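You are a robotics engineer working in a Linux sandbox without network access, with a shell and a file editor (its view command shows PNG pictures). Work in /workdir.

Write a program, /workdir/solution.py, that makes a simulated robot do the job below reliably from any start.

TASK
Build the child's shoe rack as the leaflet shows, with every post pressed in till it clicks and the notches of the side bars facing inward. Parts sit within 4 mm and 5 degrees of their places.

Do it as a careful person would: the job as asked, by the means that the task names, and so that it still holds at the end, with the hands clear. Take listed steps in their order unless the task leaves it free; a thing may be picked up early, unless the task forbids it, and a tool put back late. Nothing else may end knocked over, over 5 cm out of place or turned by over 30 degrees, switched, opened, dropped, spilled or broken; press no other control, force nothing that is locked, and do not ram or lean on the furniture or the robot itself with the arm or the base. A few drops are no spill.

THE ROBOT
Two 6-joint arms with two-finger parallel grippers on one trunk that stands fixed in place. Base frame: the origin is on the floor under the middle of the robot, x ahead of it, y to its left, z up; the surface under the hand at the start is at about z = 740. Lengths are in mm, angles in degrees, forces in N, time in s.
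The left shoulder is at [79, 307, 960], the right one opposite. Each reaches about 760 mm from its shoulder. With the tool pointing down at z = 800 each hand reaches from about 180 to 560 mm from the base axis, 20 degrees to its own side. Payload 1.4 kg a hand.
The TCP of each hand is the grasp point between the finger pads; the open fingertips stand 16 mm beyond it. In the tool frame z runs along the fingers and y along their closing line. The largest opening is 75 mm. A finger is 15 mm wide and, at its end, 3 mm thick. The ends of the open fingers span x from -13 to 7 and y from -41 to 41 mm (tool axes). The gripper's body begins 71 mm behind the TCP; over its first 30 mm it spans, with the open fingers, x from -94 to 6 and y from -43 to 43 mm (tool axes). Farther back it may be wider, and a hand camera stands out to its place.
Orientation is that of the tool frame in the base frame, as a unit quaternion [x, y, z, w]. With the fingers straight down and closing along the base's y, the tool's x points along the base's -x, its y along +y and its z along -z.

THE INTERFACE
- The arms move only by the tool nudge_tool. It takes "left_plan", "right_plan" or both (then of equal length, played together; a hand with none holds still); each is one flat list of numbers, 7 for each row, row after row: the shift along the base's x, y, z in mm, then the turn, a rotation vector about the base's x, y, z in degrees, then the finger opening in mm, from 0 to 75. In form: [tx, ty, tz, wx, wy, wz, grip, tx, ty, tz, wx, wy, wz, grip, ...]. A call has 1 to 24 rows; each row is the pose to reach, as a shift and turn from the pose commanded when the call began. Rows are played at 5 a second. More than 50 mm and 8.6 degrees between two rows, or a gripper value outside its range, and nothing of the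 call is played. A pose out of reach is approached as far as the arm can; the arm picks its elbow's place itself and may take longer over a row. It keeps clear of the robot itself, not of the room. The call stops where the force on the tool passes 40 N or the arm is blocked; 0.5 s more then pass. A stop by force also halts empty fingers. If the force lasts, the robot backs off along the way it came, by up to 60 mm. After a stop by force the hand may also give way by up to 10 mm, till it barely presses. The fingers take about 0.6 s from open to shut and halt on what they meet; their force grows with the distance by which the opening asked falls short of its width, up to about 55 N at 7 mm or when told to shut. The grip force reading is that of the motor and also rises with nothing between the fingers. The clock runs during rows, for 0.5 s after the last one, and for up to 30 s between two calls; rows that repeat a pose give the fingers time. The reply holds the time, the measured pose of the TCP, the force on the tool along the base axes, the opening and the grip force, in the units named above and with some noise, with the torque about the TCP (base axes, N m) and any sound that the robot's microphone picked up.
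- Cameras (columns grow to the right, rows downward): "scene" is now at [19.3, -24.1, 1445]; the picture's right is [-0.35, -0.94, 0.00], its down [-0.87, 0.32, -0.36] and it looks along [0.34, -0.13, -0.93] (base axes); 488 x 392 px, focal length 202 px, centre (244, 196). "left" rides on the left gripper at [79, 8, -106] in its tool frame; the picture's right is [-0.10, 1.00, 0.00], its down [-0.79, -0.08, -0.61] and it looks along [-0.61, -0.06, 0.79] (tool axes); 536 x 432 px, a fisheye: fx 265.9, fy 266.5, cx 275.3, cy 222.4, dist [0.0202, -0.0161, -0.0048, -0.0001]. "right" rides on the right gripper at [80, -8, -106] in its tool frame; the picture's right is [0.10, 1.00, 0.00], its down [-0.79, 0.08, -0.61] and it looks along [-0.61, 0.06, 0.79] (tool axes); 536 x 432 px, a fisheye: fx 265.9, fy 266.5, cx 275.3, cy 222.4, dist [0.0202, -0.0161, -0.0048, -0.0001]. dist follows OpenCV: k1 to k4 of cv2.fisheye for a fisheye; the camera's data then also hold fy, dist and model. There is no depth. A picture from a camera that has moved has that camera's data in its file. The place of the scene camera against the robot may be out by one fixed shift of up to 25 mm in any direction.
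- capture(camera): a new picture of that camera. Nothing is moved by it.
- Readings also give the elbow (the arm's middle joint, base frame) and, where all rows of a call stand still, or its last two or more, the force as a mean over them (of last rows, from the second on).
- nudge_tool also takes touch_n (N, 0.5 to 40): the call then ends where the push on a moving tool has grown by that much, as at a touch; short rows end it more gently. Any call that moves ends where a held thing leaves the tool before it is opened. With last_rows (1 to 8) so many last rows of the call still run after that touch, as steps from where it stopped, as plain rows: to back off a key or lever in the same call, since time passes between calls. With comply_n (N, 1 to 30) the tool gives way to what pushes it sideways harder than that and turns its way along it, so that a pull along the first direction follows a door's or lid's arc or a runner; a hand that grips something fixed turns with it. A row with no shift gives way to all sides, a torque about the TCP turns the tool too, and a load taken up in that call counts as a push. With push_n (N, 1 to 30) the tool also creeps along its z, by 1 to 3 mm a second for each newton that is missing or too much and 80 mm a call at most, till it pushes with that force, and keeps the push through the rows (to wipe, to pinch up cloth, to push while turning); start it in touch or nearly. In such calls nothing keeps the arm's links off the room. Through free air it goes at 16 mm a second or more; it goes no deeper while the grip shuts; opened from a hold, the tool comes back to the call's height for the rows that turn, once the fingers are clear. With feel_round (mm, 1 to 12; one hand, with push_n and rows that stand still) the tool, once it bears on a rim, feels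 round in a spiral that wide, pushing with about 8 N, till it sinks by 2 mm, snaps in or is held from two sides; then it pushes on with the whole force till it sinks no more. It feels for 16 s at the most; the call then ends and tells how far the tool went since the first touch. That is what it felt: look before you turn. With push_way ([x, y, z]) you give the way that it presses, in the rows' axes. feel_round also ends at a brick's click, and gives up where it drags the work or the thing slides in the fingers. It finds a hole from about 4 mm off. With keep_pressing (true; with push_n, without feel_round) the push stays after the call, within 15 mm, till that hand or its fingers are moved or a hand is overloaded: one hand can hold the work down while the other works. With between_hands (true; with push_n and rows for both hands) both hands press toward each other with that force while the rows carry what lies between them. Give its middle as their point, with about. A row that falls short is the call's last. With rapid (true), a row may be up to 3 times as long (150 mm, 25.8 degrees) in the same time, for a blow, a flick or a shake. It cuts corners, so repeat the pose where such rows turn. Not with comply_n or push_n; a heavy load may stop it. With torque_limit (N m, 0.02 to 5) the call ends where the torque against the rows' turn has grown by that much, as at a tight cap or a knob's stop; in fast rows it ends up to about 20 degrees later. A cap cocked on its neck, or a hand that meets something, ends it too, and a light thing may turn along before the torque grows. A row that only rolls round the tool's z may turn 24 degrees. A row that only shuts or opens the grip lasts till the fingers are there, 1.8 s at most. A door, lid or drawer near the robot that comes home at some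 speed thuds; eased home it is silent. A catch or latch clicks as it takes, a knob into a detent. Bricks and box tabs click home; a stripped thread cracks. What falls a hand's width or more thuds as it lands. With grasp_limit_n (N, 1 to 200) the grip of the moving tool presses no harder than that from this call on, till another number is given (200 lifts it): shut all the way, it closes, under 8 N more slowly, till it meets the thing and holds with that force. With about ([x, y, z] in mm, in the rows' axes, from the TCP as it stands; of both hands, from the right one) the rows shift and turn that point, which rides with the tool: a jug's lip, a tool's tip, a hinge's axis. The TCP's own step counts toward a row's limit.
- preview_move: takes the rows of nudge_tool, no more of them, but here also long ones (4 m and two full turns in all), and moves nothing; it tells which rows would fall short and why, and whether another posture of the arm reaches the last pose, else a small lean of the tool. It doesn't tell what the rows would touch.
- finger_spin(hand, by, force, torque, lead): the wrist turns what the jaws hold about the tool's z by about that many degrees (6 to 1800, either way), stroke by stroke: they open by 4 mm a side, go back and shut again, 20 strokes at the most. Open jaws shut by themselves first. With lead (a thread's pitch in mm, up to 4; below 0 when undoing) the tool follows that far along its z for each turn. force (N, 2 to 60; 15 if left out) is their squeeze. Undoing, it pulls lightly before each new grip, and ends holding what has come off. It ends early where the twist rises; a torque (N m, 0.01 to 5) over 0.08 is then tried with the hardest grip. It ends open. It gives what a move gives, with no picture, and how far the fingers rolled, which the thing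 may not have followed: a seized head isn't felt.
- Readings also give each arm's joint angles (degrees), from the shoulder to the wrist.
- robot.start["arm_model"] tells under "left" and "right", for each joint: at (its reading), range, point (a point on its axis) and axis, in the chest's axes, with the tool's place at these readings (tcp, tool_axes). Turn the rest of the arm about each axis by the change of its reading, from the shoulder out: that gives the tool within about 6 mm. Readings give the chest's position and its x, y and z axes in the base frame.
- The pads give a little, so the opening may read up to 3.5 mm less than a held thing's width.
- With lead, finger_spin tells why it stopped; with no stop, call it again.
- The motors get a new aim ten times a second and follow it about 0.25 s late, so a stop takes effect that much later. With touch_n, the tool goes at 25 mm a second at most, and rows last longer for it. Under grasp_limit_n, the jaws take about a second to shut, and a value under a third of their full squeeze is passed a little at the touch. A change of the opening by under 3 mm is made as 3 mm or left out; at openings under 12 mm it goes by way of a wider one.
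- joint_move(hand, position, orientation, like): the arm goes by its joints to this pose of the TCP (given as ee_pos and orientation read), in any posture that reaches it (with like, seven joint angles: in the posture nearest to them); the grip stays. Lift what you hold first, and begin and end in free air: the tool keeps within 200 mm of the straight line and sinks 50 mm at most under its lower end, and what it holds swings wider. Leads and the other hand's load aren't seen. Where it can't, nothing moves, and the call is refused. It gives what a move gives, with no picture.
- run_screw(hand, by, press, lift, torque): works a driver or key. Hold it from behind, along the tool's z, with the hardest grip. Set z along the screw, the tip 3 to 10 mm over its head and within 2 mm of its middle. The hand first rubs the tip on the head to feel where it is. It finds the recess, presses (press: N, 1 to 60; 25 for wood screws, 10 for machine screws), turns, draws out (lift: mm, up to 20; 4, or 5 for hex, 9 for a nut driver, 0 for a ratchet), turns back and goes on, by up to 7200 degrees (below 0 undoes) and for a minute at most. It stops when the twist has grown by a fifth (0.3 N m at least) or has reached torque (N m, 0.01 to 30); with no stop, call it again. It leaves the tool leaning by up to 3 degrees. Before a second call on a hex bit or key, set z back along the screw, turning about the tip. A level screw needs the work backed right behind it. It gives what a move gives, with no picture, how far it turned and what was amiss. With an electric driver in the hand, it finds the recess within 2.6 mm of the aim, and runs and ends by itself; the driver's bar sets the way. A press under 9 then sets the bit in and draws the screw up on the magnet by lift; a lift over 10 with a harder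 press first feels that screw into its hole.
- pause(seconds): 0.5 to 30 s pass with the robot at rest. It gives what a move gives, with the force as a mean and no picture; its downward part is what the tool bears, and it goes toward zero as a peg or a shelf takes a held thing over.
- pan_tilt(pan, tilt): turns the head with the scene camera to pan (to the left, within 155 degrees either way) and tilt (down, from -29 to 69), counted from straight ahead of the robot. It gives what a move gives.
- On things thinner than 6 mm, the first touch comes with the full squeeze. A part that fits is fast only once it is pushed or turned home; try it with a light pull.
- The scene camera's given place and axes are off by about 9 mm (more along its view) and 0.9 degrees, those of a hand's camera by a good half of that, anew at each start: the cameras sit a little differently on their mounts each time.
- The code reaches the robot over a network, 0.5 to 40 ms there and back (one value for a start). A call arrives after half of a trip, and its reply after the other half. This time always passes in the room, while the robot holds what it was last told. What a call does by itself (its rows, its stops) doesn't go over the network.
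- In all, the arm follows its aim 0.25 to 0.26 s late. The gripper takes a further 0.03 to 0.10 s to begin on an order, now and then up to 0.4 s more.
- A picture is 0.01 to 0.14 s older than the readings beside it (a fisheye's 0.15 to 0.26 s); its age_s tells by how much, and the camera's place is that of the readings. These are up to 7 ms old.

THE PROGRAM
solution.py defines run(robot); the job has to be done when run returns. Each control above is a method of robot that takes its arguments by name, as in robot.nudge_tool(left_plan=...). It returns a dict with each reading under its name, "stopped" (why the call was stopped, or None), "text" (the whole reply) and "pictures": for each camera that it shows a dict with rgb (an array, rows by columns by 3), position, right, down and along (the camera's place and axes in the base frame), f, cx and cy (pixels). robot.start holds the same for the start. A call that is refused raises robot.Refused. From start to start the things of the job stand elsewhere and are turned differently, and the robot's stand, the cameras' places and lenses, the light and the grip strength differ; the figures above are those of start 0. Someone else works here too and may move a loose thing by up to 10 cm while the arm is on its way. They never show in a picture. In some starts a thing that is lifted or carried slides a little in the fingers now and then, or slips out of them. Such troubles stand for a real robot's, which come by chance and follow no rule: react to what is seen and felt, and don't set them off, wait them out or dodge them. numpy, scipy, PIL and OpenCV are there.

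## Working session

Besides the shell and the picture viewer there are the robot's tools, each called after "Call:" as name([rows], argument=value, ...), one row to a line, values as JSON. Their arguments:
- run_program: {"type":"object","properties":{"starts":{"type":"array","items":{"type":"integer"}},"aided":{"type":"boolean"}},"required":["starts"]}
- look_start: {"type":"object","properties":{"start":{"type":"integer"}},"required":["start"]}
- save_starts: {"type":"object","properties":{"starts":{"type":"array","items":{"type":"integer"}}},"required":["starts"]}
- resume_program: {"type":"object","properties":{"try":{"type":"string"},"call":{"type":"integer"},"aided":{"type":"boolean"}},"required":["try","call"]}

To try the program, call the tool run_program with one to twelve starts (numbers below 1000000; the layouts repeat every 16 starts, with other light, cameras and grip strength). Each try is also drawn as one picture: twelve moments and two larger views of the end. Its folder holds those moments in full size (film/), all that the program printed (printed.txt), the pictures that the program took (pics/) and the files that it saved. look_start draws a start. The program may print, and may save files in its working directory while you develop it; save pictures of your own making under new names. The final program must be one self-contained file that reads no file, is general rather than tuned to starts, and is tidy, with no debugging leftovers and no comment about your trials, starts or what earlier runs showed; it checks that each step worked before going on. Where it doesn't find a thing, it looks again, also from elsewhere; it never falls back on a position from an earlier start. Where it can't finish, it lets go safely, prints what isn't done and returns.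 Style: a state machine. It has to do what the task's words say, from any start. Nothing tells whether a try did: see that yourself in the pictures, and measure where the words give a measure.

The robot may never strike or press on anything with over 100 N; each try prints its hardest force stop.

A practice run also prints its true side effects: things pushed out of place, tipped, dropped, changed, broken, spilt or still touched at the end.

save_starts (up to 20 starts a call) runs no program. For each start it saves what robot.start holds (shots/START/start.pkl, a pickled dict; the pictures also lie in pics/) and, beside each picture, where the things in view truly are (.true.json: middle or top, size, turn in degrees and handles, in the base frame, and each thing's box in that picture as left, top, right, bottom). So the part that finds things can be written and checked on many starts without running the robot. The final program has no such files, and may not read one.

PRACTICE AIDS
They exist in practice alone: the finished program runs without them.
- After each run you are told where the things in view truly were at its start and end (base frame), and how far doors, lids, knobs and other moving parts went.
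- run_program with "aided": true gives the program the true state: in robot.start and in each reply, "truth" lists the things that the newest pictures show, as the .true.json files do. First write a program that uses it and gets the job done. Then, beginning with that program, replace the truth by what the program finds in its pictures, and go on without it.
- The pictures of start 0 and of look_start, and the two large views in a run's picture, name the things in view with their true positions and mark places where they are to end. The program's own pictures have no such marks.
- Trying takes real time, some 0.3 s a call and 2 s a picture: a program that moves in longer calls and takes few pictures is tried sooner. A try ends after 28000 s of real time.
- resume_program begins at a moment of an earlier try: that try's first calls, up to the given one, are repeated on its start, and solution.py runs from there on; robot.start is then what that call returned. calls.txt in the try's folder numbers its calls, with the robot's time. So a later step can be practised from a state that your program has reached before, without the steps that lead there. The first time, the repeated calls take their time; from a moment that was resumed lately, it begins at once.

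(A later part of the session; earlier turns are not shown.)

```bash
cd /workdir && cat src/f_arm.py src/e_room.py
```

```text
# ---------------------------------------------------------------- driving an arm

class Arm:
    """One soft arm. Each joint stops short of its aim by a band of friction, and each call blurs the aim a little.

    A small Kalman filter keeps track of the aim's error (a twist), the bands' widths and their middles.
    """

    STIFFNESS = np.array([80, 80, 80, 10, 10, 10]) * 1000.0
    FRICTION = np.array([0.3, 0.45, 1.05, 1.3, 1.0, 0.75]) * DEG
    PLAY_TAKEN = np.array([0.15, 0.6, 0.5, 0.6, 0.5, 0.4]) * DEG
    LEAST_RUN = np.array([0.4, 0.8, 0.8, 1, 1, 1]) * DEG
    RUN_UP = 18.0

    def __init__(self, robot, hand, belief, arms):
        self.robot, self.hand, self.belief, self.arms = robot, hand, belief, arms
        self.kin = belief.kin[hand]
        self.friction, self.middle = self.FRICTION.copy(), np.zeros(6)
        self.P = np.diag(np.r_[np.zeros(6), 0.25 * self.FRICTION, 0.12 * self.FRICTION] ** 2)
        self.sides, self.opening, self.clicks, self.creeping = np.ones(6), WIDE, 0, False
        self.read(robot.start)
        self.restart()
        belief.moved(hand, self.q, np.zeros(6), self.width)

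    def read(self, reply):
        """Takes the joint angles, sharpened by the finer reading of the tool's pose."""
        q = np.array(reply[self.hand + "_joint angles"])[JOINTS] * DEG
        T = pose(Rotation.from_quat(reply[self.hand + "_orientation"]).as_matrix(), reply[self.hand + "_ee_pos"])
        weights = np.array([10, 10, 10, 1000, 1000, 1000.0])
        A = self.kin.jacobian(q, T[:3, 3]) * weights[:, None]
        miss = weights * between(self.kin.forward(q), T)
        self.q = q + np.linalg.solve(A.T @ A + np.eye(6) / (0.03 * DEG) ** 2, A.T @ miss)
        self.width = reply[self.hand + "_grip_width"]

    def take_clicks(self):
        clicks, self.clicks = self.clicks, 0
        return clicks

    def restart(self):
        """After a stop, and at the start, the arm aims at about where it is."""
        self.aim = self.q.copy()
        self.P[:6, :6] += spread(6, 1.5)

    # From the wanted readings to the aims.

    def band(self, q):
        return self.friction + np.eye(6)[1] * 0.085 * DEG * abs(self.kin.weight_torque(q)[1])

    def bend(self, q, point, force):
        """How far the joints give when the tool exerts a force at a point."""
        return force @ self.kin.jacobian(q, point)[:3] / self.STIFFNESS

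    def rest(self, q):
        """The aim that keeps the joints at q in the middle of their bands."""
        load = self.belief.held(self.hand)
        if not load:
            return q + self.middle
        return q + self.middle + self.bend(q, (self.kin.forward(q) @ load.pose)[:3, 3], load.kind.weight * UP)

    def aim_for(self, q, sides):
        return self.rest(q) + sides * self.band(q)

    def reading_for(self, q, sides):
        """The readings at which the joints truly stand at q."""
        if not np.isfinite(q).all():
            raise Trouble("a pose is out of reach")
        return q - self.belief.joint_error(self.hand, q, sides)

    def direction(self, start, end):
        """The side toward which each joint goes; one that hardly moves keeps its side."""
        return np.where(np.abs(end - start) > 0.12 * DEG, np.sign(end - start), self.sides)

    # Playing them.

    def play(self, aims, blur=None):
        """Moves through the aims. With blur, how exactly a joint ends at its band's edge, the filter learns from it."""
        began, aims = self.q, np.clip(aims, *(self.kin.limits + [0.5 * DEG, -0.5 * DEG]).T)
        rows = [row for start, end in zip([self.aim, *aims], aims) for row in self.steps(start, end)]
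        for i in range(0, len(rows), 24):
            self.send(rows[i:i + 24])
        if blur:
            self.learn(began, rows, blur)
        self.belief.moved(self.hand, self.q, self.lean(), self.width)

    def steps(self, start, end):
        """The fewest even steps from one aim to another that a row may take."""
        for count in itertools.count(int(np.abs(end - start).max() / DEG / 7) + 1):
            rows = np.linspace(start, end, count + 1)
            T = self.kin.forward(rows)
            turns = norm(logm(T[1:, :3, :3] @ np.swapaxes(T[:-1, :3, :3], 1, 2)))
            if norm(np.diff(T[:, :3, 3], axis=0)).max() < 40 and turns.max() < 7.5 * DEG:
                return rows[1:]

    def lean(self):
        return np.clip((self.aim - self.rest(self.q)) / self.PLAY_TAKEN, -1, 1)

    def send(self, rows):
        here = self.kin.forward(self.aim)
        plan = [np.r_[between(here, T) / [1, 1, 1, DEG, DEG, DEG], self.opening] for T in self.kin.forward(np.array(rows))]
        plan = {self.hand + "_plan": np.ravel(plan).tolist()}
        try:
            if np.abs(np.array(rows) - self.aim).max() > 15 * DEG and "short" in self.robot.preview_move(**plan)["text"]:
                raise NoWay("the robot would not follow the way")
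            reply = self.robot.nudge_tool(**plan)
        except self.robot.Refused as refusal:
            raise Trouble(f"a move was refused: {refusal}") from refusal
        self.aim, self.creeping = rows[-1], True
        self.P[:6, :6] += spread(0.35, 0.08)
        self.heed(reply)

    def wait(self):
        """An arm goes on creeping for a moment after a move, and a picture is older than its readings."""
        if any(arm.creeping for arm in self.arms.values()):
            self.heed(self.robot.pause(seconds=0.5))
        for arm in self.arms.values():
            arm.creeping = False

    def heed(self, reply):
        self.clicks += sum(len(re.findall("snap|click", line)) for line in reply["text"].splitlines() if "heard" in line)
        for arm in self.arms.values():
            arm.read(reply)
            if reply["stopped"] and arm is not self:
                arm.restart()
            self.belief.moved(arm.hand, arm.q, self.belief.lean[arm.hand], arm.width)
        if reply["stopped"] or "out of reach" in reply["text"]:
            self.restart()
            raise Trouble(reply["stopped"] or "a move fell short")

    def learn(self, q, rows, blur):
        """Compares how far the joints lag behind their aim with what was expected."""
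        band, offset, run = self.band(self.q), self.rest(self.q) - self.q, np.zeros(6)
        for aim in rows:
            step = np.clip(q, aim - offset - band, aim - offset + band) - q
            q, run = q + step, np.where(step * run < 0, 0, run) + step
        lag = self.aim - offset - self.q
        driven = (np.abs(run) > 0.25 * DEG) & ((self.aim - offset - q) * np.sign(run) > 0.9 * band)
        sides = np.where(driven, np.sign(run), np.sign(lag) * (np.abs(lag) > band))
        surprise = np.where(sides != 0, lag - sides * band, 0)
        T = self.kin.forward(self.q)
        J = self.kin.jacobian(self.q, T[:3, 3])
        J = np.linalg.inv(np.vstack([J[:3], T[:3, :3].T @ J[3:]]))
        if np.abs(surprise).max() > 1.5 * DEG:
            self.P[:6, :6] += spread(15, 4)
        H = np.hstack([-J, np.diag(sides), np.eye(6)])
        noise = J @ spread(0.45, 0.05) @ J.T + np.diag(np.where(sides != 0, blur * self.FRICTION, 10 * DEG) ** 2)
        gain = self.P @ H.T @ np.linalg.inv(H @ self.P @ H.T + noise)
        step = gain @ surprise
        self.P -= gain @ H @ self.P
        self.P[6:, 6:] += np.diag(np.tile(0.015 * self.FRICTION, 2) ** 2)
        self.aim = self.aim + J @ step[:6]
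        self.friction, self.middle = self.friction + step[6:12], self.middle + step[12:]

    # Kinds of move.

    def leg(self, start, goal):
        """Aims for a quick move from one true posture to another."""
        self.sides = self.direction(start, goal)
        first, last = (self.aim_for(self.reading_for(q, self.sides), self.sides) for q in (start, goal))
        return [first + 0.1 * (last - first), last, last]

    def legs(self, postures):
        postures = [self.belief.angles(self.hand), *postures]
        return [aim for start, goal in zip(postures, postures[1:]) for aim in self.leg(start, goal)]

    def travel(self, postures):
        aims = self.legs(postures)
        self.play(aims + aims[-1:], 0.3)

    def settle(self, T, way, vias=()):
        """Comes to rest exactly at T: each joint makes its last run from a known side, as for going on along the way."""
        goal, before = self.kin.inverse(np.array([T, shifted(T, -self.RUN_UP * way)]))
        sides = self.direction(before, goal)
        lead = sides * np.maximum(np.abs(np.nan_to_num(goal - before)), self.LEAST_RUN)
        end = self.reading_for(goal, sides)
        aims = self.legs([*vias, goal - lead])[:-2]
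        aims += [self.aim_for(end - lead, self.sides)] * 2
        self.sides = sides
        self.play(aims + [self.aim_for(end - k * lead, sides) for k in (2 / 3, 1 / 3, 0, 0, 0)], 0.08)

    def glide(self, T, way, length, step=8.0, blur=None):
        """Goes in a straight line along the way, for the given length, to T."""
        left = np.linspace(length, 0, int(length / step) + 2)
        postures = self.kin.inverse(np.array([shifted(T, -d * way) for d in left]))
        sides = self.sides = self.direction(postures[0], postures[-1])
        aims = []
        for q in postures[1:]:
            q = self.reading_for(q, sides)
            aims.append(np.where((q - self.q) * sides > 0.03 * DEG, self.aim_for(q, sides), self.aim_for(self.q, 0.6 * sides)))
        self.play(aims + aims[-1:], blur)

    def withdraw(self, way, length):
        """Backs off in a straight line, as far as the arm reaches; once more if it has stayed well short."""
        start, lengths = self.belief.tool(self.hand), np.linspace(0, length, 7)
        reached = self.kin.margin(self.kin.inverse(np.array([shifted(start, d * way) for d in lengths])), 9) > 0
        length = lengths[np.cumprod(reached).sum() - 1] * reached[0]
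        for _ in range(2):
            left = length - between(start, self.belief.tool(self.hand))[:3] @ way
            if left > 10:
                self.glide(shifted(start, length * way), way, left, 12, 0.3)

    def shove(self, T):
        """Makes for T, and leans on whatever holds the hand back."""
        first, last, _ = self.legs([self.kin.inverse(T)])
        self.play([*np.linspace(first, last, 4), last])

    def press(self, q, point, force):
        """Pushes straight down at a point, from the readings q at which the push is nil."""
        bend, band = self.bend(q, point, -force * UP), self.band(q)
        aim = q + self.middle + bend + np.clip(2 * bend / band, -1, 1) * band
        self.play([self.aim + k * (aim - self.aim) for k in (0.25, 0.5, 0.75, 1, 1, 1)])

    def relax(self, q):
        aim = q + self.middle
        self.play([self.aim + k * (aim - self.aim) for k in (1 / 3, 2 / 3, 1, 1)])

    def grip(self, opening):
        self.opening = opening
        self.play([self.aim] * 2)
        if self.width < opening - 6:
            self.play([self.aim] * 4)
# ---------------------------------------------------------------- keeping clear

class Room:
    """What the arms must keep clear of, and ways round it."""

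    FAR, ENOUGH = 45.0, 18.0

    def __init__(self, belief):
        self.belief = belief
        self.window, self.leaflet_end = 560.0, 0.0
        self.low = self.high = None
        self.filled, self.gone = (), ()
        self.random = np.random.default_rng(1)

    @contextlib.contextmanager
    def foreseen(self, filled, gone):
        """For a while, some seats count as filled and the loose things of some kinds as gone."""
        self.filled, self.gone = filled, gone
        try:
            yield
        finally:
            self.filled, self.gone = (), ()

    def obstacles(self, ignore):
        things = [t for t in self.belief.known() if not (t in ignore or t.hand or t.kind in self.gone and not t.built)]
        return [(t.kind, t.pose) for t in things] + [(s.kind, self.belief.shelf.pose @ s.pose) for s in self.filled]

    def take_stock(self):
        """Only the part of the table on which the kit lies is taken to be free of other things."""
        points = np.vstack([apply(t.pose, t.kind.shape.points)[:, :2] for t in self.belief.known() if not t.hand]
                           + ([] if self.low is None else [[self.low, self.high]]))
        self.low, self.high = points.min(0), points.max(0)

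    @staticmethod
    def trunk(P):
        """Distance from the robot's mast and from the plate that bears its arms."""
        beyond = np.stack([P[..., 0] - 160, P[..., 2] - 860], -1)
        return np.minimum(norm(np.maximum(beyond, 0)) + np.minimum(beyond.max(-1), 0), norm(P[..., :2]) - 70)

    def walls(self, P):
        """Distance from the table, the window, the leaflet and the robot's trunk."""
        x, y, height = P[..., 0], P[..., 1], P[..., 2] - TABLE
        leaflet = np.maximum(self.window - LEAFLET_LEAN * (1 - height / LEAFLET_HEIGHT) - x, y - self.leaflet_end)
        return np.min([height, self.window - x, leaflet, self.trunk(P)], 0)

    def unknown(self, P):
        """Distance from where other things may stand about."""
        y, height = P[..., 1], P[..., 2] - TABLE
        if self.low is None:
            return height - 135
        beyond = np.maximum(y - self.high[1], self.low[1] - y)
        return np.minimum(np.maximum(28 - beyond, height - 70), np.maximum(150 - beyond, height - 215))

    def distance(self, balls, ignore=()):
        """Distance of each ball from the room and from the things that no hand holds, up to FAR."""
        flat = balls.reshape(-1, 4)
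        centres, radii = flat[:, :3], flat[:, 3]
        unknown = self.unknown(centres) - radii
        gaps = np.minimum(self.walls(centres), np.maximum(unknown, 3 + 0.06 * unknown) + radii)
        low = np.flatnonzero(centres[:, 2] - radii < TABLE + 270 + self.FAR)
        lows, highs = (centres[low] + k * (radii[low, None] + self.FAR) for k in (-1, 1))
        for kind, T in self.obstacles(ignore):
            corners = apply(T, kind.shape.corners)
            near = low[np.all((highs > corners.min(0)) & (lows < corners.max(0)), 1)]
            if len(near):
                gaps[near] = np.minimum(gaps[near], kind.solid.distance(apply(inv(T), centres[near])))
        return np.minimum(gaps - radii, self.FAR).reshape(balls.shape[:-1])

    def body(self, hand, q, opening, load=None):
        """The balls of an arm and of its load, each grown by the room that it is to be given."""
        kin = self.belief.kin[hand]
        balls, room = arm_balls(kin, q, opening)
        balls[..., 3] += room
        if load:
            balls = np.concatenate([moved_balls(kin.forward(q) @ load.pose, load.kind.balls), balls], -2)
        return balls

    def own_gap(self, balls):
        """How far the hand of an arm's body is from the trunk and from that arm's shoulder."""
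        hand = balls[..., :-LINK_BALLS, :]
        return np.minimum(ball_gaps(hand, balls[..., -3:, :]) + 20, np.min(self.trunk(hand[..., :3]) - hand[..., 3], -1))

    def clearance(self, hand, q, opening, load=None, ignore=(), alone=False):
        """The least distance of the arm from anything, for an array of postures."""
        balls = self.body(hand, q, opening, load)
        gaps = self.distance(balls[..., :-UPPER_ARM, :], ignore).min(-1)
        gaps = np.minimum(gaps, self.own_gap(balls))
        if not alone:
            belief, other = self.belief, OTHER[hand]
            load = belief.held(other)
            others = self.body(other, belief.angles(other), belief.opening[other], None if load in ignore else load)
            gaps = np.minimum(gaps, ball_gaps(balls, others))
        return gaps

    def stops(self, kin, ends, count):
        """Postures that a way between two ends may pass: above and about the ends, and high up between them."""
        random, T = self.random, kin.forward(ends)
        back = unit((kin.points[0] - T[:, :3, 3]) * [1, 1, 0])
        rise, pull = random.uniform([10, -0.2], [240, 0.7], (count, 2, 2)).T
        aside = random.normal(0, 1, (count, 2, 3)) * [1, 1, 0] * random.uniform(0, 90, (count, 2, 1))
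        raised = kin.inverse(shifted(np.array([T] * count), rise.T[..., None] * (UP + pull.T[..., None] * back) + aside))
        turned_about = raised + random.normal(0, 1, raised.shape) * random.uniform(0, 25 * DEG, (count, 2, 1))
        hubs = ends[0] + random.uniform(-0.2, 1.2, (2 * count, 6)) * (ends[1] - ends[0]) + random.normal(0, 12 * DEG, (2 * count, 6))
        hubs[:count, 1:3] = random.uniform([-15, 55], [30, 110], (count, 2)) * DEG
        lines = kin.inverse(np.array([shifted(T, d * (UP + k * back)) for d in range(40, 300, 40) for k in (0, 0.5)]))
        stops = np.vstack([lines.reshape(-1, 6), raised.reshape(-1, 6), turned_about.reshape(-1, 6), hubs])
        stops = stops[kin.margin(stops) > 4]
        _, y, z = kin.forward(stops)[:, :3, 3].T
        return stops[(np.abs(y) < 560) & (z < 1330)]

    def route(self, hand, goal, opening):
        """Postures that lead from where the arm is to the goal, clear of everything; None if there are none.

        The shortest way over a net of stops is tested leg by leg, and each leg that is not free is struck out.
        """
        kin, load = self.belief.kin[hand], self.belief.held(hand)
        ends = np.array([self.belief.angles(hand), goal])
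        tight = self.clearance(hand, ends, opening, load)

        def apart(a, b):
            return norm((a[:, None] - b) * [1.5, 1.5, 1, 0.7, 0.7, 0.6]) / DEG + 1e-3

        def free(q, allowance):
            needed = np.minimum((tight + 0.7 * apart(q, ends)).min(1) - 3, self.ENOUGH - allowance)
            return self.clearance(hand, q, opening, load) > needed

        for count, longest, allowance in ((12, 500, 0), (50, 110, 0), (100, 80, 8), (150, 80, 14)):
            stops = self.stops(kin, ends, count)
            stops = np.vstack([ends, stops[free(stops, allowance)]])
            lengths = apart(stops, stops)
            costs, tested = np.where(lengths < longest, lengths + 15, 0), set()
            while len(tested) < 100 + 6 * count:
                before, way = dijkstra(costs, indices=1, return_predecessors=True)[1], [0]
                while way[-1] > 1 or len(way) == 1:
                    way.append(before[way[-1]])
                if way[-1] != 1:
                    break
                for i, j in set(zip(way, way[1:])) - tested:
                    tested |= {(i, j), (j, i)}
                    if not free(np.linspace(stops[i], stops[j], int(lengths[i, j] / 1.8) + 2), allowance).all():
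                        costs[i, j] = costs[j, i] = 0
                        break
                else:
                    return list(stops[way[1:-1]])
        return None
```

```bash
cd /workdir && sed -n 1,300p src/d_sight.py
```

```text
# ---------------------------------------------------------------- pictures

def stand_out(rgb, colour):
    """A number for each pixel that is high on things of the colour and low round them."""
    r, g, b = rgb[..., 0], rgb[..., 1], rgb[..., 2]
    if colour == "teal":
        return 0.9 * np.log(np.maximum(g - r, 0) + 25)
    if colour == "orange":
        return 0.9 * np.log(np.maximum(r - g, 0) + 25)
    if colour == "wood":
        return 0.7 * np.log(np.maximum(r - b, 0) + 30) + 0.3 * np.log(g + 20)
    if colour == "silver":
        return np.log(np.minimum(r, 0.5 * (r + b)) + 20)
    return -1.4 * np.log(np.maximum(np.maximum(r, g), b) + 20)


def sample(image, uv):
    flat = uv.astype(np.float32).reshape(len(uv), -1, 2)
    values = cv2.remap(image, flat[..., 0], flat[..., 1], cv2.INTER_LINEAR, borderMode=cv2.BORDER_REPLICATE)
    return values.reshape(uv.shape[:-1] + image.shape[2:])


class View:
    """One picture with its lens. Points are given in the camera's axes."""

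    def __init__(self, name, picture):
        self.name, self.rgb = name, picture["rgb"].astype(np.float32)
        self.focal = np.array([picture["f"], picture.get("fy", picture["f"])])
        self.centre = np.array([picture["cx"], picture["cy"]]) - 0.5
        self.bend = np.r_[picture["dist"][::-1], 1] if picture.get("model") == "fisheye" else None
        axes = np.array([picture["right"], picture["down"], picture["along"]]).T
        self.given = pose(Rotation.from_matrix(axes).as_matrix(), picture["position"])
        self.open = np.zeros(self.rgb.shape[:2], np.uint8)
        self.open[5:-5, 5:-5] = 1
        self.signals = {}

    def pixels(self, P):
        if self.bend is None:
            return P[..., :2] / np.maximum(P[..., 2:], 1e-3) * self.focal + self.centre
        radius = norm(P[..., :2]) + 1e-9
        angle = np.arctan2(radius, P[..., 2])
        bent = angle * np.polyval(self.bend, np.minimum(angle ** 2, 1.6))
        return P[..., :2] * (bent / radius)[..., None] * self.focal + self.centre

    def cover(self, mask, points, grow):
        """Clears the mask where the hull of the points is seen."""
        hull = cv2.convexHull(np.clip(self.pixels(points), -2000, 2000).astype(np.int32))
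        cv2.fillConvexPoly(mask, hull, 0)
        cv2.polylines(mask, [hull], True, 0, 2 * grow)

    def cover_hand(self, mount, opening):
        """Leaves out the rim of the fisheye and what the camera's own gripper hides."""
        rows, columns = np.indices(self.open.shape)
        self.open[(np.hypot(columns - self.centre[0], rows - self.centre[1]) > 262) | (rows > self.centre[1] + 72)] = 0
        for side, (a, b) in itertools.product((-1, 1), zip(FINGER, FINGER[1:])):
            corners = [(x, side * (opening / 2 + y), z) for z, thickness, _, back in (a, b)
                       for x in (back, FINGER_FRONT) for y in (0, thickness)]
            self.cover(self.open, apply(inv(mount), corners), 5)

    def shows(self, P, mask=None):
        mask = self.open if mask is None else mask
        uv = np.clip(self.pixels(P) + 0.5, 0, np.array(mask.shape[::-1]) - 1).astype(int)
        return mask[uv[..., 1], uv[..., 0]] > 0

    def signal(self, colour):
        if colour not in self.signals:
            self.signals[colour] = cv2.GaussianBlur(stand_out(self.rgb, colour), (0, 0), 1.0)
        return self.signals[colour]

    def slopes(self):
        """How the three colours change to the right and downward."""
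        image = cv2.GaussianBlur(np.log(self.rgb + 25), (0, 0), 0.8)
        return cv2.Sobel(image, -1, 1, 0) / 8, cv2.Sobel(image, -1, 0, 1) / 8

    def contrast(self, uv, normal, colour):
        """How well the picture bears out an outline at these pixels."""
        inside, outside = (sample(self.signal(colour), uv + k * normal) for k in (-2.5, 2.5))
        return np.clip(inside - outside, -0.1, 0.5)

    def linearise(self, X, points, out):
        """For outline points of a thing at X: pixels, outward normals, and how the pixels move with its twist."""
        P, R = apply(X, points), X[:3, :3]
        uv = self.pixels(P)
        shift = np.stack([(self.pixels(P + 0.01 * axis) - uv) / 0.01 for axis in R.T], -1)
        moves = np.concatenate([shift, np.cross(points[:, None], shift)], -1)
        along = (shift @ np.cross(out, points - inv(X)[:3, 3])[..., None])[..., 0]
        normal = unit(along[:, ::-1] * [1, -1])
        normal *= np.sign(np.sum(normal * (shift @ out[..., None])[..., 0], 1))[:, None]
        return uv, normal, moves

    def edges(self, uv, normal, colour, reach):
        """How far out along each normal the colour ends, and whether it does so within reach."""
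        def profile(offsets):
            line = uv[:, None] + offsets[..., None] * normal[:, None]
            return sum(sample(self.rgb, line + k * normal[:, None, ::-1] * [1, -1]) for k in (-1, 0, 1)) / 3
        steps = np.arange(-reach.max() - 3, reach.max() + 6, 0.5)
        fall = -2 * gaussian_filter1d(stand_out(profile(steps[None]), colour), 1.6, axis=1, order=1)
        peak = (fall >= maximum_filter(fall, (1, 3))) & (np.abs(steps) <= reach[:, None]) & (fall > 0.08)
        merit = np.minimum(fall, 0.25) * np.exp(-0.5 * (steps / reach[:, None]) ** 2) + 0.2 * fall
        best = np.argmax(np.where(peak, merit, -9), 1)
        offset = steps[best]
        near = profile(offset[:, None] + np.arange(-2, 2.1, 0.5))
        step = near[:, :1] - near[:, -1:]
        inside = np.sum((near - near[:, -1:]) * step, 2) / (np.sum(step ** 2, 2) + 1e-3)
        return offset + np.clip(np.clip(inside, -0.2, 1.2).sum(1) / 2 - 2.25, -1, 1), peak.any(1)

    def rod_sides(self, X, points, side, doubt):
        """How far a rod is off to the side at its first and last points in view, how well it shows, and mm per pixel.

        A glossy rod may be lighter or darker than what is behind it; but it has two sharp edges, and is even all along.
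        """
        def pixel_step(way):
            return self.pixels(apply(X, axis + way / 2)) - self.pixels(apply(X, axis - way / 2))
        axis, radius = points * UP, np.abs(points[0] @ side)
        pixel = 1 / np.median(norm(pixel_step(side)))
        step = max(pixel / 4, 0.2)
        reach = int(min(3 * np.sqrt(doubt.diagonal().max()) + pixel, 25) / step)
        middle, half = reach + int((radius + 6 * pixel) / step), round(radius / step)
        strip = self.pixels(apply(X, axis[:, None] + np.arange(-middle, middle + 1)[:, None] * step * side))
        (dx, dy), tangent = (sample(slope, strip) for slope in self.slopes), unit(pixel_step(UP))[:, None]
        across, along = norm(dx * tangent[..., 1:] - dy * tangent[..., :1]), norm(dx * tangent[..., :1] + dy * tangent[..., 1:])
        sharp = np.maximum(across - gaussian_filter1d(across, 2 * pixel / step, axis=1), 0)
        edge = gaussian_filter1d(sharp / (sharp + 0.03), pixel / step / 2, axis=1)
        uneven = uniform_filter1d(along / (along + 0.06), max(1, int((2 * radius - 3 * pixel) / step)), axis=1)
        shifts = np.stack(np.meshgrid(*[np.arange(-reach, reach + 1)] * 2), -1).reshape(-1, 2)
        oddness = np.sum(shifts @ np.linalg.inv(doubt) * shifts, 1) * step ** 2
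        shifts, oddness = shifts[oddness < 12], oddness[oddness < 12]
        share = (points[:, 2] - points[:, 2].min()) / np.ptp(points[:, 2])
        rows, columns = np.arange(len(points)), middle + np.round(shifts @ [1 - share, share]).astype(int)
        inward = [np.sign(points @ side).astype(int) * (half - round(k * pixel / step)) for k in (0, 0.5, 1)]
        score = np.max([edge[rows, columns + k].mean(1) for k in inward], 0) - uneven[rows, columns].mean(1) / 4
        best = np.argmax(score - 0.025 * oddness)
        return shifts[best] * step, score[best], pixel

    def rod_end(self, X, rim, reach):
        """How far along its z a rod's end is from this rim; NaN if it isn't clear within so many mm.

        Whatever the rod mirrors, it looks alike all along; so the first sharp change on the way out is its end.
        """
        way = np.sign(rim[0, 2]) * UP
        pixel = 1 / norm(np.diff(self.pixels(apply(X, [rim[0], rim[0] + way])), axis=0))[0]
        reach = min(2 + reach / pixel, 25)
        steps = np.arange(-reach - 10, reach + 3, 0.25)
        lines = apply(X, rim[:, None] + (pixel * steps[:, None] - BEVEL) * way)
        change = gaussian_filter1d(np.log(sample(self.rgb, self.pixels(lines)) + 20), 3, axis=1, order=1)
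        change = np.mean(np.tanh(10 * norm(change)), 0)
        sharp = (change >= maximum_filter(change, 9)) & (change > max(0.2, 0.35 * change.max()))
        first = steps[np.argmax(sharp)]
        clear = sharp.any() and abs(first) <= reach and pixel < 2 and self.shows(lines).mean() > 0.9
        return first * pixel * way[2] if clear else np.nan


class Fit:
    """A thing's pose in a camera's axes, what the picture tells about it, and the share of its outline that was met."""

    def __init__(self, X, information, slope, share, count):
        self.pose, self.information, self.slope, self.share, self.count = X, information, slope, share, count


class Sight:
    """Lays the outlines of the things over the edges in a picture, and finds things that are not known."""

    def __init__(self, belief):
        self.belief = belief
        self.random = np.random.default_rng(0)

    def view(self, name, picture):
        view = View(name, picture)
        if name in HANDS:
            view.cover_hand(self.belief.mounts[name], self.belief.opening[name])
        else:
            self.belief.head_at(view.given)
        return view

    def surroundings(self, name, but=(), camera=None):
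        """The arms and the things that may stand in the way, in the camera's axes."""
        back = inv(self.belief.camera(name) if camera is None else camera)
        things = [(t.kind, back @ self.belief.where(t)) for t in self.belief.known() if t not in but]
        arms = np.vstack([self.belief.arm(hand) for hand in HANDS if hand != name])
        return things, moved_balls(back, arms) + [0, 0, 0, 3]

    @staticmethod
    def unhidden(points, beside, colour, things, arms):
        """Which points are in plain view, with nothing of like colour behind the points beside them."""
        rays, far = unit(np.vstack([points, beside])), np.tile(norm(points), 2)
        outer = np.arange(len(rays)) >= len(points)
        depth = cast_balls(arms, np.zeros(3), rays).min(1)
        bad = (depth < far) | (outer & np.isfinite(depth) & (colour == "black"))
        for kind, X in things:
            eye, turned_rays = inv(X)[:3, 3], rays @ X[:3, :3]
            near = np.flatnonzero(np.isfinite(cast_balls(kind.shape.ball[None] + [0, 0, 0, 4], eye, turned_rays)))
            if len(near):
                depth = kind.shape.cast(eye, turned_rays[near])
                alike = np.isfinite(depth) & (kind.colour == colour)
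                if colour == "black":
                    alike |= kind.shape.shows_hole(eye, turned_rays[near])
                bad[near] |= (depth < far[near] - 0.5) | (outer[near] & alike)
        return ~bad.reshape(2, -1).any(0)

    def outline(self, view, kind, X, surroundings):
        points, out = kind.shape.outline(inv(X)[:3, 3], view.focal[0])
        P = apply(X, points)
        pixel = out @ X[:3, :3].T * norm(P)[:, None] / view.focal[0]
        keep = np.flatnonzero(view.shows(P))
        keep = keep[self.unhidden((P - pixel)[keep], (P + 3 * pixel)[keep], kind.colour, *surroundings)]
        return points[keep], out[keep]

    def search(self, view, kind, X, doubt, points, out):
        """Tries poses within the doubt for the best contrast across the outline.

        First come tries at random, far and wide and then near by; then tries along each of the thing's axes.
        """
        def scattered(width):
            width = width * (sizes > 0.8)
            return width * self.random.uniform(-1, 1, (int(np.clip(np.prod(np.maximum(1, width * sizes)), 40, 12000)), 6))
        every = max(1, len(points) // 100)
        uv, normal, moves = view.linearise(X, points[::every], out[::every])
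        root = np.linalg.cholesky(doubt)
        _, sizes, ways = np.linalg.svd((normal[:, None] @ moves)[:, 0] @ root / np.sqrt(len(uv)), full_matrices=False)
        if sizes[0] < 1.2:
            return X
        twists, near, best = ways @ root.T, np.minimum(1, 2.5 / sizes), np.zeros(6)
        slides = np.vstack([np.outer(np.linspace(-4, 4, 41), way) for way in unit(np.linalg.inv(twists)[:3])])
        for steps in (scattered(2.8), scattered(near), slides, scattered(near)):
            tries = best + np.vstack([np.zeros(6), steps])
            there = uv + (tries @ twists @ moves.reshape(-1, 6).T).reshape(len(tries), -1, 2)
            best = tries[np.argmax(view.contrast(there, normal, kind.colour).mean(1) - 0.002 * np.sum(tries ** 2, 1))]
        return X @ twist(best @ twists)

    def fit(self, view, kind, start, doubt, surroundings, own=False):
        """The pose near start at which the outline meets the picture's edges; None if too little of it is in view.

        Three more unknowns tell how much wider it looks than it is. A hand sees its own load only roughly, end on.
        """
        doubt = doubt + spread(0.05, 0.02)
        points, out = self.outline(view, kind, start, surroundings)
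        if len(points) < 12:
            return None
        if kind.round:
            return self.fit_rod(view, kind, start, doubt, points, not own)
        X = self.search(view, kind, start, doubt, points, out)
        prior, H = np.diag(np.repeat([0.0, 3.0], [6, 3])), None
        prior[:6, :6] = np.linalg.inv(doubt)
        for _ in range(3):
            points, out = self.outline(view, kind, X, surroundings)
            if len(points) < 12:
                return None
            uv, normal, moves = view.linearise(X, points, out)
            J = np.c_[(normal[:, None] @ moves)[:, 0], np.ones(len(uv)), (uv - uv.mean(0)) / norm(uv.std(0))]
            unsure = np.linalg.inv(prior + (J.T @ J / len(J) if H is None else H / 20))
            reach = np.clip(1.5 + 1.5 * np.sqrt(np.sum(J @ unsure * J, 1)), 2, 18)
            offset, found = view.edges(uv, normal, kind.colour, reach)
            x, away = np.zeros(9), np.r_[local(start, X), 0, 0, 0]
            for scale in (2, 1, 0.5, 0, 0):
                residual = offset - J @ x
                weight = found * 4 * min(1, 80 / len(uv)) / (1 + (residual / (0.7 + scale * reach / 3)) ** 2) ** 2
                H = J.T @ (weight[:, None] * J)
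                x = np.linalg.solve(H + prior, J.T @ (weight * offset) - prior @ away)
            X = X @ twist(x[:6])
        residual = offset - J @ x
        information = H[:6, :6] - H[:6, 6:] @ np.linalg.solve((H + prior)[6:, 6:], H[6:, :6])
        floor = spread(1.2, 4) if own else spread(0.2, 0.4 / norm(np.ptp(points, axis=0)) / DEG)
        floor = carried(floor, at(*points.mean(0)), np.eye(4)) * max(1, norm(apply(X, points).mean(0)) / view.focal[0]) ** 2
        blunt = np.linalg.inv(np.eye(6) + information @ floor)
        share = np.mean(found & (np.abs(residual) < 1.2))
        return Fit(X, blunt @ information, -blunt @ J[:, :6].T @ (weight * residual), share, len(J))

    @staticmethod
    def fit_rod(view, kind, X, doubt, points, ends):
        """Fits a rod by its sides, and by those ends whose faces don't mirror the light into the camera."""
        eye, rim = inv(X)[:3, 3], np.abs(points[:, 2]) >= kind.length / 2
        side, sides = unit(np.cross(UP, eye)), points[~rim]
        if len(sides) < 12:
            return None
        J = np.array([np.r_[side, np.cross(z * UP, side)] for z in (sides[:, 2].min(), sides[:, 2].max())])
        offsets, score, pixel = view.rod_sides(X, sides, side, J @ doubt @ J.T + 0.3 * np.eye(2))
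        noise = np.full(2, (0.3 + 0.4 * pixel) * (1 + (kind is RAIL)) * max(1, 0.6 / max(score, 0.1)))

        def best_twist():
            return doubt @ J.T @ np.linalg.solve(J @ doubt @ J.T + np.diag(noise ** 2), offsets)
        aside = X @ twist(best_twist())
        for end in (points[rim & (points[:, 2] * way > 0)] for way in (-1, 1) if ends):
            if len(end) > 2 and (kind is RAIL or np.sign(end[0, 2]) * eye[2] < kind.length / 2):
                square = unit(np.cross(side, end.mean(0) - eye))
                row = np.r_[square, np.cross(end.mean(0), square)]
                shift = view.rod_end(aside, end, 3 * np.sqrt(row @ doubt @ row) / abs(square[2]))
                if np.isfinite(shift):
                    offsets = np.r_[offsets, shift * square[2] + row @ local(X, aside)]
                    J, noise = np.vstack([J, row]), np.r_[noise, (0.5 + pixel) * (1 + (kind is RAIL)) + 0.3 * abs(shift)]
        x, weighted = best_twist(), J.T / noise ** 2
        return Fit(X @ twist(x), weighted @ J, -weighted @ (offsets - J @ x), score / 0.7, len(points))

    def fit_known(self, view, thing):
        """Fits a thing near where it is believed to be; if that goes poorly, allows for greater errors where it helps."""
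        def attempt():
            X = inv(belief.camera(view.name)) @ belief.where(thing)
            doubt = belief.doubt(thing, belief.camera_moves(view.name))
            return self.fit(view, thing.kind, X, doubt, surroundings, thing.hand == view.name)
        belief, surroundings = self.belief, self.surroundings(view.name, [thing])
```

```bash
cd /workdir && sed -n 300,600p src/d_sight.py
```

```text
        belief, surroundings = self.belief, self.surroundings(view.name, [thing])
        fit, narrow = attempt(), belief.P.copy()
        poor = 0.35 if thing.kind.round else 0.75
        if not fit or fit.count < 25 or fit.share > poor or thing.kind.round and thing.base or view.name in ("scene", thing.hand):
            return fit
        belief.jolt(view.name, 2.5)
        belief.unsettle(thing.base or thing, 2)
        wider = attempt()
        if wider and wider.share > 0.55 and wider.share * min(wider.count, fit.count) > (fit.share + 0.15) * fit.count:
            return wider
        belief.P = narrow
        return fit

    def follow(self, view, thing):
        """Refines a known thing's pose, and counts whether it was seen or missed.

        A rail in the air or in its notches mirrors too much to be of use.
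        """
        belief = self.belief
        if thing.kind is RAIL and (thing.hand or thing.built):
            return None
        fit = self.fit_known(view, thing)
        if fit and fit.share > self.least_share(thing):
            belief.observe_thing(view.name, thing, fit)
            thing.seen, thing.misses = thing.seen + 1, 0
            if thing.kind in BARS and not thing.built and abs(thing.side) < 2:
                self.tell_side(view, thing, fit.pose)
        elif fit and fit.count > (90 if thing.kind is SHELF else 25) and (fit.share < 0.35 or thing.misses):
            thing.misses += 1
        return fit

    @staticmethod
    def least_share(thing):
        """How much of its outline a thing has to show. A shelf that is off by one slat still shows over half of it."""
        return max(0.5, 0.78 - 0.02 * thing.misses) if thing.kind is SHELF and thing.misses else 0.5

    def follow_all(self, view, things):
        """Follows the things, the largest in the picture first and rods last, since the first steady the camera's pose."""
        back = inv(self.belief.camera(view.name))

        def prominence(thing):
            P = apply(back @ self.belief.where(thing), thing.kind.shape.points)
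            size = np.sum(view.shows(P) * thing.kind.shape.step / norm(P))
            return not thing.kind.round, size * (0.3 if thing.kind in STORES else 1)
        return {thing: self.follow(view, thing) for thing in sorted(things, key=prominence, reverse=True)}

    def follow_known(self, view):
        """Follows all things. Where several are missed at once, it is the arm that is not where it was believed to be."""
        belief = self.belief
        misses = {thing: thing.misses for thing in belief.known()}
        fits = self.follow_all(view, misses)
        missed = [t.misses > misses[t] for t, fit in fits.items() if fit and not (t.base or t.hand or t.kind.round)]
        if sum(missed) > 1 and np.mean(missed) >= 0.5:
            belief.distrust(view.name)
            for thing in misses:
                thing.misses = misses[thing]
            self.follow_all(view, misses)

    def tell_side(self, view, bar, X):
        """Weighs on which side a bar's notches are, by which way round its faces explain the shading better."""
        grid = np.stack(np.meshgrid(np.arange(-8, 8.1, 1), np.arange(-52, 52.1, 1.3), [32.5]), -1).reshape(-1, 3)
        P = apply(X, grid)
        P = P[view.shows(P)]
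        P = P[self.unhidden(P, P, None, *self.surroundings(view.name, [bar]))]
        if len(P) < 500:
            return
        shade, left_over = np.log(sample(view.rgb, view.pixels(P)[None])[0].max(1) + 20), []
        for T in (X, X @ turn("z", 180)):
            eye, rays = inv(T)[:3, 3], unit(P) @ T[:3, :3]
            hit = eye + rays * np.minimum(bar.kind.shape.cast(eye, rays), 1e4)[:, None]
            face = np.select([norm(hit) > 200, hit[:, 2] > 33.6, np.abs(hit[:, 0]) > 9.1, np.abs(hit[:, 2] - 19) < 0.1,
                              np.abs(hit[:, 0] + 6) < 0.1], range(5), 5)
            means = np.bincount(face, shade) / np.maximum(np.bincount(face), 1)
            left_over.append(np.mean((shade - means[face]) ** 2))
        bar.side += np.log(left_over[1] / left_over[0]) * len(P) / len(grid)
        if bar.side < 0:
            bar.side = -bar.side
            self.belief.turn_round(bar)

    def vote_on_rail(self, view, rail, T):
        """For each half of a rail at T: above nil if its edges show there, below if they show better elsewhere or not at all."""
        X, votes = inv(self.belief.camera(view.name)) @ T, []
        eye, close = inv(X)[:3, 3], np.array([[2, 1.6], [1.6, 2]])
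        points, side = RAIL.shape.outline(eye, view.focal[0])[0], unit(np.cross(UP, eye))
        points = points[view.shows(apply(X, points))]
        points = points[self.unhidden(apply(X, points), apply(X, points), None, *self.surroundings(view.name, [rail]))]
        for way in (1, -1):
            half = points[np.abs(way * points[:, 2] - 93) < 53]
            if len(half) < 12 or np.ptp(half[:, 2]) < 50:
                votes.append(0)
                continue
            lever = 0.5 + way * np.array([half[:, 2].min(), half[:, 2].max()]) / RAIL.length
            here, anywhere = (view.rod_sides(X, half, side, close + k * np.outer(lever, lever))[1] for k in (0, 100))
            votes.append(np.clip(here - max(0.38, anywhere - 0.08), -0.16, 0.08))
        return votes

    def from_above(self, view, height, xs, ys):
        """Pixels of a level grid over the table, and its points in the camera's axes."""
        grid = np.stack(np.meshgrid(xs, ys, [TABLE + height], indexing="ij"), -1)[:, :, 0]
        P = apply(inv(self.belief.camera(view.name)), grid)
        return view.pixels(P), P

    def bare(self, view, thing):
        """Mask of the pixels that no other thing and no arm accounts for; a bar also stands out on things of other colours."""
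        mask, (things, arms) = view.open.copy(), self.surroundings(view.name, self.belief.group(thing))
        for kind, X in things:
            points = apply(X, kind.shape.points)
            if view.shows(points).any() and (thing.kind not in BARS or kind.colour in (thing.kind.colour, "wood")):
                view.cover(mask, points, 2)
        for x, y, z, r in arms[arms[:, 2] > arms[:, 3]]:
            view.cover(mask, apply(aligned(UP, unit([x, y, z])), RING * r) + [x, y, z], 1)
        return mask

    def candidates(self, view, thing, depths):
        """Places and headings on the table at which a blob of the thing's colour and size lies, the clearest first."""
        kind = thing.kind
        cell = 2.5 if kind.round else 4.0
        xs, ys = np.arange(*depths, cell), np.arange(-700, 700, cell)
        uv, P = self.from_above(view, 12 if kind.round else 24, xs, ys)
        usable = view.shows(P, self.bare(view, thing)) & (norm(P) < (1100 if view.name == "scene" else 520))
        if usable.sum() < 500:
            return []
        values = sample(view.signal(kind.colour), uv)
        values = np.clip(values - np.median(values[usable]), -0.2, 0.8) * usable.astype(np.float32)
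        offsets = np.arange(-int(kind.shape.ball[3] / cell) - 6, 1) * cell
        offsets = np.stack(np.meshgrid(*[np.r_[offsets, -offsets[-2::-1]]] * 2, indexing="ij"), -1)
        headings, responses, hidden = np.arange(0, 180, 2 if kind is RAIL else 5), [], []
        for angle in headings:
            plan = offsets @ turn("z", angle)[:2, :2]
            beyond = np.min([(np.abs(plan - box[:2]) - box[2:]).max(2) for box in kind.footprint], 0)
            inner, ring = (part / part.sum() for part in (beyond < 0, np.abs(beyond - 9) < 5))
            responses.append(cv2.filter2D(values, -1, inner - ring, borderType=cv2.BORDER_CONSTANT))
            hidden.append(cv2.filter2D(np.float32(~usable), -1, inner) if kind in BARS else 0 * values)
        merits = np.array(responses) * (1 + np.minimum(hidden, 0.6))
        best, which = merits.max(0), merits.argmax(0)
        peaks = np.argwhere((best == maximum_filter(best, int(44 / cell))) & (best > 0.17))
        return [(xs[i], ys[j], headings[which[i, j]]) for i, j in sorted(peaks, key=lambda p: -best[tuple(p)])[:8]]

    def propped(self, thing, frame, camera):
        """A frame on the table, raised toward the camera and tipped so that a part along its x rests on what lies there."""
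        along = np.repeat(np.linspace(-0.5, 0.5, 31) * thing.kind.length, 2)
        points, sky = apply(frame, np.c_[along, np.tile([-9, 9], 31), 0 * along]), frame[:3, 3] + 5000 * UP
        heights = np.zeros(len(points))
        for other in self.belief.known():
            if not (other.hand or other.built or other.kind is POST or other is thing):
                depth = other.kind.shape.cast(apply(inv(other.pose), sky), unit(points - sky) @ other.pose[:3, :3])
                heights = np.maximum(heights, norm(points - sky) - depth)
        slopes = np.linspace(-0.4, 0.4, 41)
        lifts = (heights - np.outer(slopes, along)).max(1)
        toward = camera[:3, 3] - frame[:3, 3]
        return shifted(frame, lifts.min() * toward / toward[2]) @ turn("y", -slopes[lifts.argmin()] / DEG)

    def locate(self, view, thing, x, y, angle):
        """The best fit of the thing, lying in any of its ways, near a place: score, fit, resting pose and its doubt."""
        belief, kind, fits = self.belief, thing.kind, []
        back, flat = inv(belief.camera(view.name)), at(x, y, TABLE) @ turn("z", angle)
        others, arms = self.surroundings(view.name, belief.group(thing))
        riders = [(rider.kind, back @ flat @ inv(thing.pose) @ rider.pose) for rider in belief.group(thing)[1:]]
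        surroundings, beds = (others + riders, arms), [(flat, 0)]
        if kind.width and (frame := self.propped(thing, flat, inv(back)))[2, 3] > TABLE + 2:
            beds.append((frame, spread([0, 0, 6], [6, 4, 0])))
        for rest, (frame, rocking) in itertools.product(kind.rests, beds):
            A = adjoint(inv(frame @ rest)) @ belief.camera_moves(view.name)
            doubt = np.linalg.inv(np.linalg.inv(A @ belief.P @ A.T) + np.linalg.inv(spread(4, 1)))
            near, far = (carried(self.lying_doubt(kind, mm) + rocking, frame, frame @ rest) for mm in (10, 40))
            fit = self.fit(view, kind, back @ frame @ rest, doubt + near, surroundings)
            if fit and kind is RAIL:
                X = self.slide(view, fit.pose)
                fit = None if X is None else self.fit(view, kind, X, spread(1.5, 0.3), surroundings)
            if fit and fit.count > 30 and view.shows(apply(fit.pose, kind.ends)).all() and not self.taken(thing, inv(back) @ fit.pose):
                fits.append((fit.share - 0.08 * (rest is not kind.rests[0]) - 0.04 * (frame is not flat), fit, frame @ rest, far))
            if fits and fits[-1][0] > 0.85:
                break
        return max(fits, key=lambda f: f[0], default=(0,))

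    @staticmethod
    def slide(view, X):
        """Moves a rail along itself to where the bright line in the picture ends; None if that has no clear end."""
        z, length = np.arange(-300, 301), int(RAIL.length)
        lines = apply(X, z[:, None, None] * UP + np.outer([0, -10, 10], unit(np.cross(UP, inv(X)[:3, 3]))))
        values, shown = sample(view.signal("silver"), view.pixels(lines)), view.shows(lines[:, 0])
        ridge = (np.clip(values[:, 0] - values[:, 1:].mean(1), 0, 0.4) - 0.15) * shown
        rise = 8 * gaussian_filter1d(values[:, 0], 2.5, order=1) * shown
        ends = np.clip([rise[:-length], -rise[length:]], 0, 0.6)
        best = np.argmax(np.convolve(ridge, np.ones(length + 1), "valid") / 20 + ends.sum(0))
        return X @ at(0, 0, z[best] + length / 2) if ends[:, best].max() > 0.3 else None

    @staticmethod
    def lying_doubt(kind, mm):
        height = 2 if kind.round else 0.2
        return spread([mm, mm, height], [0.1, 0.08 * height + 0.1, min(8, 0.8 * mm / kind.length / DEG)])

    def discover(self, view, depths):
        """Looks, between two values of x, for the things that have no pose or have twice not been found at it."""
        belief = self.belief
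        for kind in [SHELF] if view.name == "scene" else [SHELF, *BARS, BLOCK, HOLDER, POST, RAIL]:
            store = next((t for t in belief.of(*STORES) if STORES[t.kind][0] is kind), None)
            if store and store.pose is None:
                continue
            if store:
                self.restock(view, store)
            missing = [t for t in belief.of(kind) if t.pose is None
                       or (t.misses > 1 and not (t.base or t.hand or kind in STORES))]
            if not missing:
                continue
            places = [place for place in self.candidates(view, missing[0], depths) if place[0] < depths[1] - 50]
            finds = [self.locate(view, missing[0], *place) for place in places]
            least = 0.65 if kind.width else self.least_share(missing[0])
            for _, fit, T, doubt in sorted((f for f in finds if f[0] > least), key=lambda f: -f[0]):
                if not missing or self.taken(missing[0], belief.camera(view.name) @ fit.pose):
                    continue
                thing = missing[0]
                belief.put(thing, T, doubt)
                belief.observe_thing(view.name, thing, fit)
                thing.side = 0.0
                if kind not in STORES or self.stock(view, thing):
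                    self.follow_all(view, belief.group(missing.pop(0)))

    def shows_in(self, view, part, T):
        """The share of a part's outline that the picture shows at T; None if too little would be in view."""
        X = inv(self.belief.camera(view.name)) @ T
        fit = self.fit(view, part.kind, X, spread(1, 0.3), self.surroundings(view.name, [part]))
        return fit.share if fit and fit.count > 20 else None

    def stock(self, view, store):
        """Fills the post block or the rail holder; where the picture doesn't show the parts, it was something else."""
        belief, (kind, slots, doubt) = self.belief, STORES[store.kind]
        for part, slot in zip(belief.of(kind), slots):
            belief.put(part, store.pose @ slot, doubt, store)
        shares = [share for part in belief.of(kind) if (share := self.shows_in(view, part, part.pose)) is not None]
        if len(shares) < 4 or np.median(shares) < 0.45:
            for thing in belief.group(store):
                belief.lose(thing)
        return store.pose is not None

    def restock(self, view, store):
        """Looks for missing posts or rails in the free places of their store."""
        kind, slots, doubt = STORES[store.kind]
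        for T in store.pose @ np.array(slots):
            part = next((t for t in self.belief.of(kind) if t.pose is None), None)
            if part and not self.taken(part, T, store) and (self.shows_in(view, part, T) or 0) > 0.7:
                self.belief.put(part, T, doubt, store)

    def taken(self, thing, T, but=None):
        """Whether another thing already fills the place."""
        points = apply(T, thing.kind.balls[:, :3])
        return any(np.mean(t.kind.solid.distance(apply(inv(self.belief.where(t)), points)) < 4) > 0.15
                   for t in self.belief.known() if t is not but and t not in self.belief.group(thing))

    def back_of_table(self, view):
        """Where the window begins, and how far to the left the leaflet goes that leans against it."""
        def step(lines, places):
            profile = np.ma.median(lines, 0)
            rise = gaussian_filter1d(profile.filled(profile.min()), 2.0, order=1)
            return places[np.argmax(rise >= 0.6 * rise.max()) + 2]
        x, y = self.belief.shelf.pose[:2, 3]
        xs, ys = np.arange(x + 110, x + 340, 2.5), np.arange(y - 330, y + 600, 2.5)
        uv, P = self.from_above(view, 0, xs, ys)
        mask, back = np.ones_like(view.open), inv(self.belief.camera(view.name))
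        for thing in self.belief.known():
            view.cover(mask, apply(back @ thing.pose, thing.kind.shape.points), 1)
        light = np.ma.masked_array(sample(view.signal("silver"), uv), ~view.shows(P, mask))
        window = step(light[:, ys > y + 150].T, xs)
        strip = light[(xs > window - LEAFLET_LEAN) & (xs < window - 15)]
        return np.array([window, step(strip[:, ys < y + 130][:, ::-1], ys[ys < y + 130][::-1])])

    def find_fingers(self, hand, views):
        """Measures how the camera sits on its hand from the open fingers, which stay put in all its pictures."""
        view, edges = views[0], finger_edges()
        images = [cv2.GaussianBlur(np.sqrt(v.rgb + 10), (0, 0), 0.8) for v in views]
        slopes = [(cv2.Sobel(image, -1, 1, 0) / 8, cv2.Sobel(image, -1, 0, 1) / 8) for image in images]

        def strength(uv, normal, used):
            return np.mean([np.minimum(norm(sample(dx, uv) * normal[..., :1] + sample(dy, uv) * normal[..., 1:]), 0.8)
                            for dx, dy in used], 0)
        points, tangents = edges.reshape(-1, 3), np.gradient(edges, axis=1).reshape(-1, 3)
        start = inv(MOUNTS[hand])
        out = unit(np.cross(tangents, points - MOUNTS[hand][:3, 3]))
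        normal = view.linearise(start, points, out)[1]
        shifts = np.array(list(itertools.product(np.arange(-9, 9.1, 0.9), np.arange(-9, 9.1, 0.9), range(-20, 21, 2))))
        uv = view.pixels(apply(start, points[::3]) + shifts[:, None])
        X = shifted(start, shifts[np.minimum(strength(uv, normal[::3], slopes[:3]), 0.45).mean(1).argmax()])
        for reach in (3, 2.5, 2, 1.5, 1.5):
            uv, normal, moves = view.linearise(X, points, out)
            steps = np.arange(-reach, reach + 0.01, 0.125)
            profile = strength(uv[:, None] + steps[:, None] * normal[:, None], normal[:, None], slopes)
            offset = steps[profile.argmax(1)]
            weight = (np.abs(offset) < reach) * (profile.max(1) > 0.2) / (1 + (3 * offset / reach) ** 2)
            J = (normal[:, None] @ moves)[:, 0] @ adjoint(inv(X))
            H, prior = J.T @ (weight[:, None] * J), np.linalg.inv(spread(10, 0.35))
            x = np.linalg.solve(H + prior, J.T @ (weight * offset) + prior @ local(inv(start), inv(X)))
            X = twist(x) @ X
        if weight.mean() > 0.3:
            blunt = np.linalg.inv(np.eye(6) + H @ spread(np.array([1.2, 1.2, 2.5]) / len(views) ** 1.5, 0.1))
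            self.belief.observe_mount(hand, inv(X), blunt @ H, blunt @ J.T @ (weight * (offset - J @ x)))
        return weight.mean() > 0.3
```

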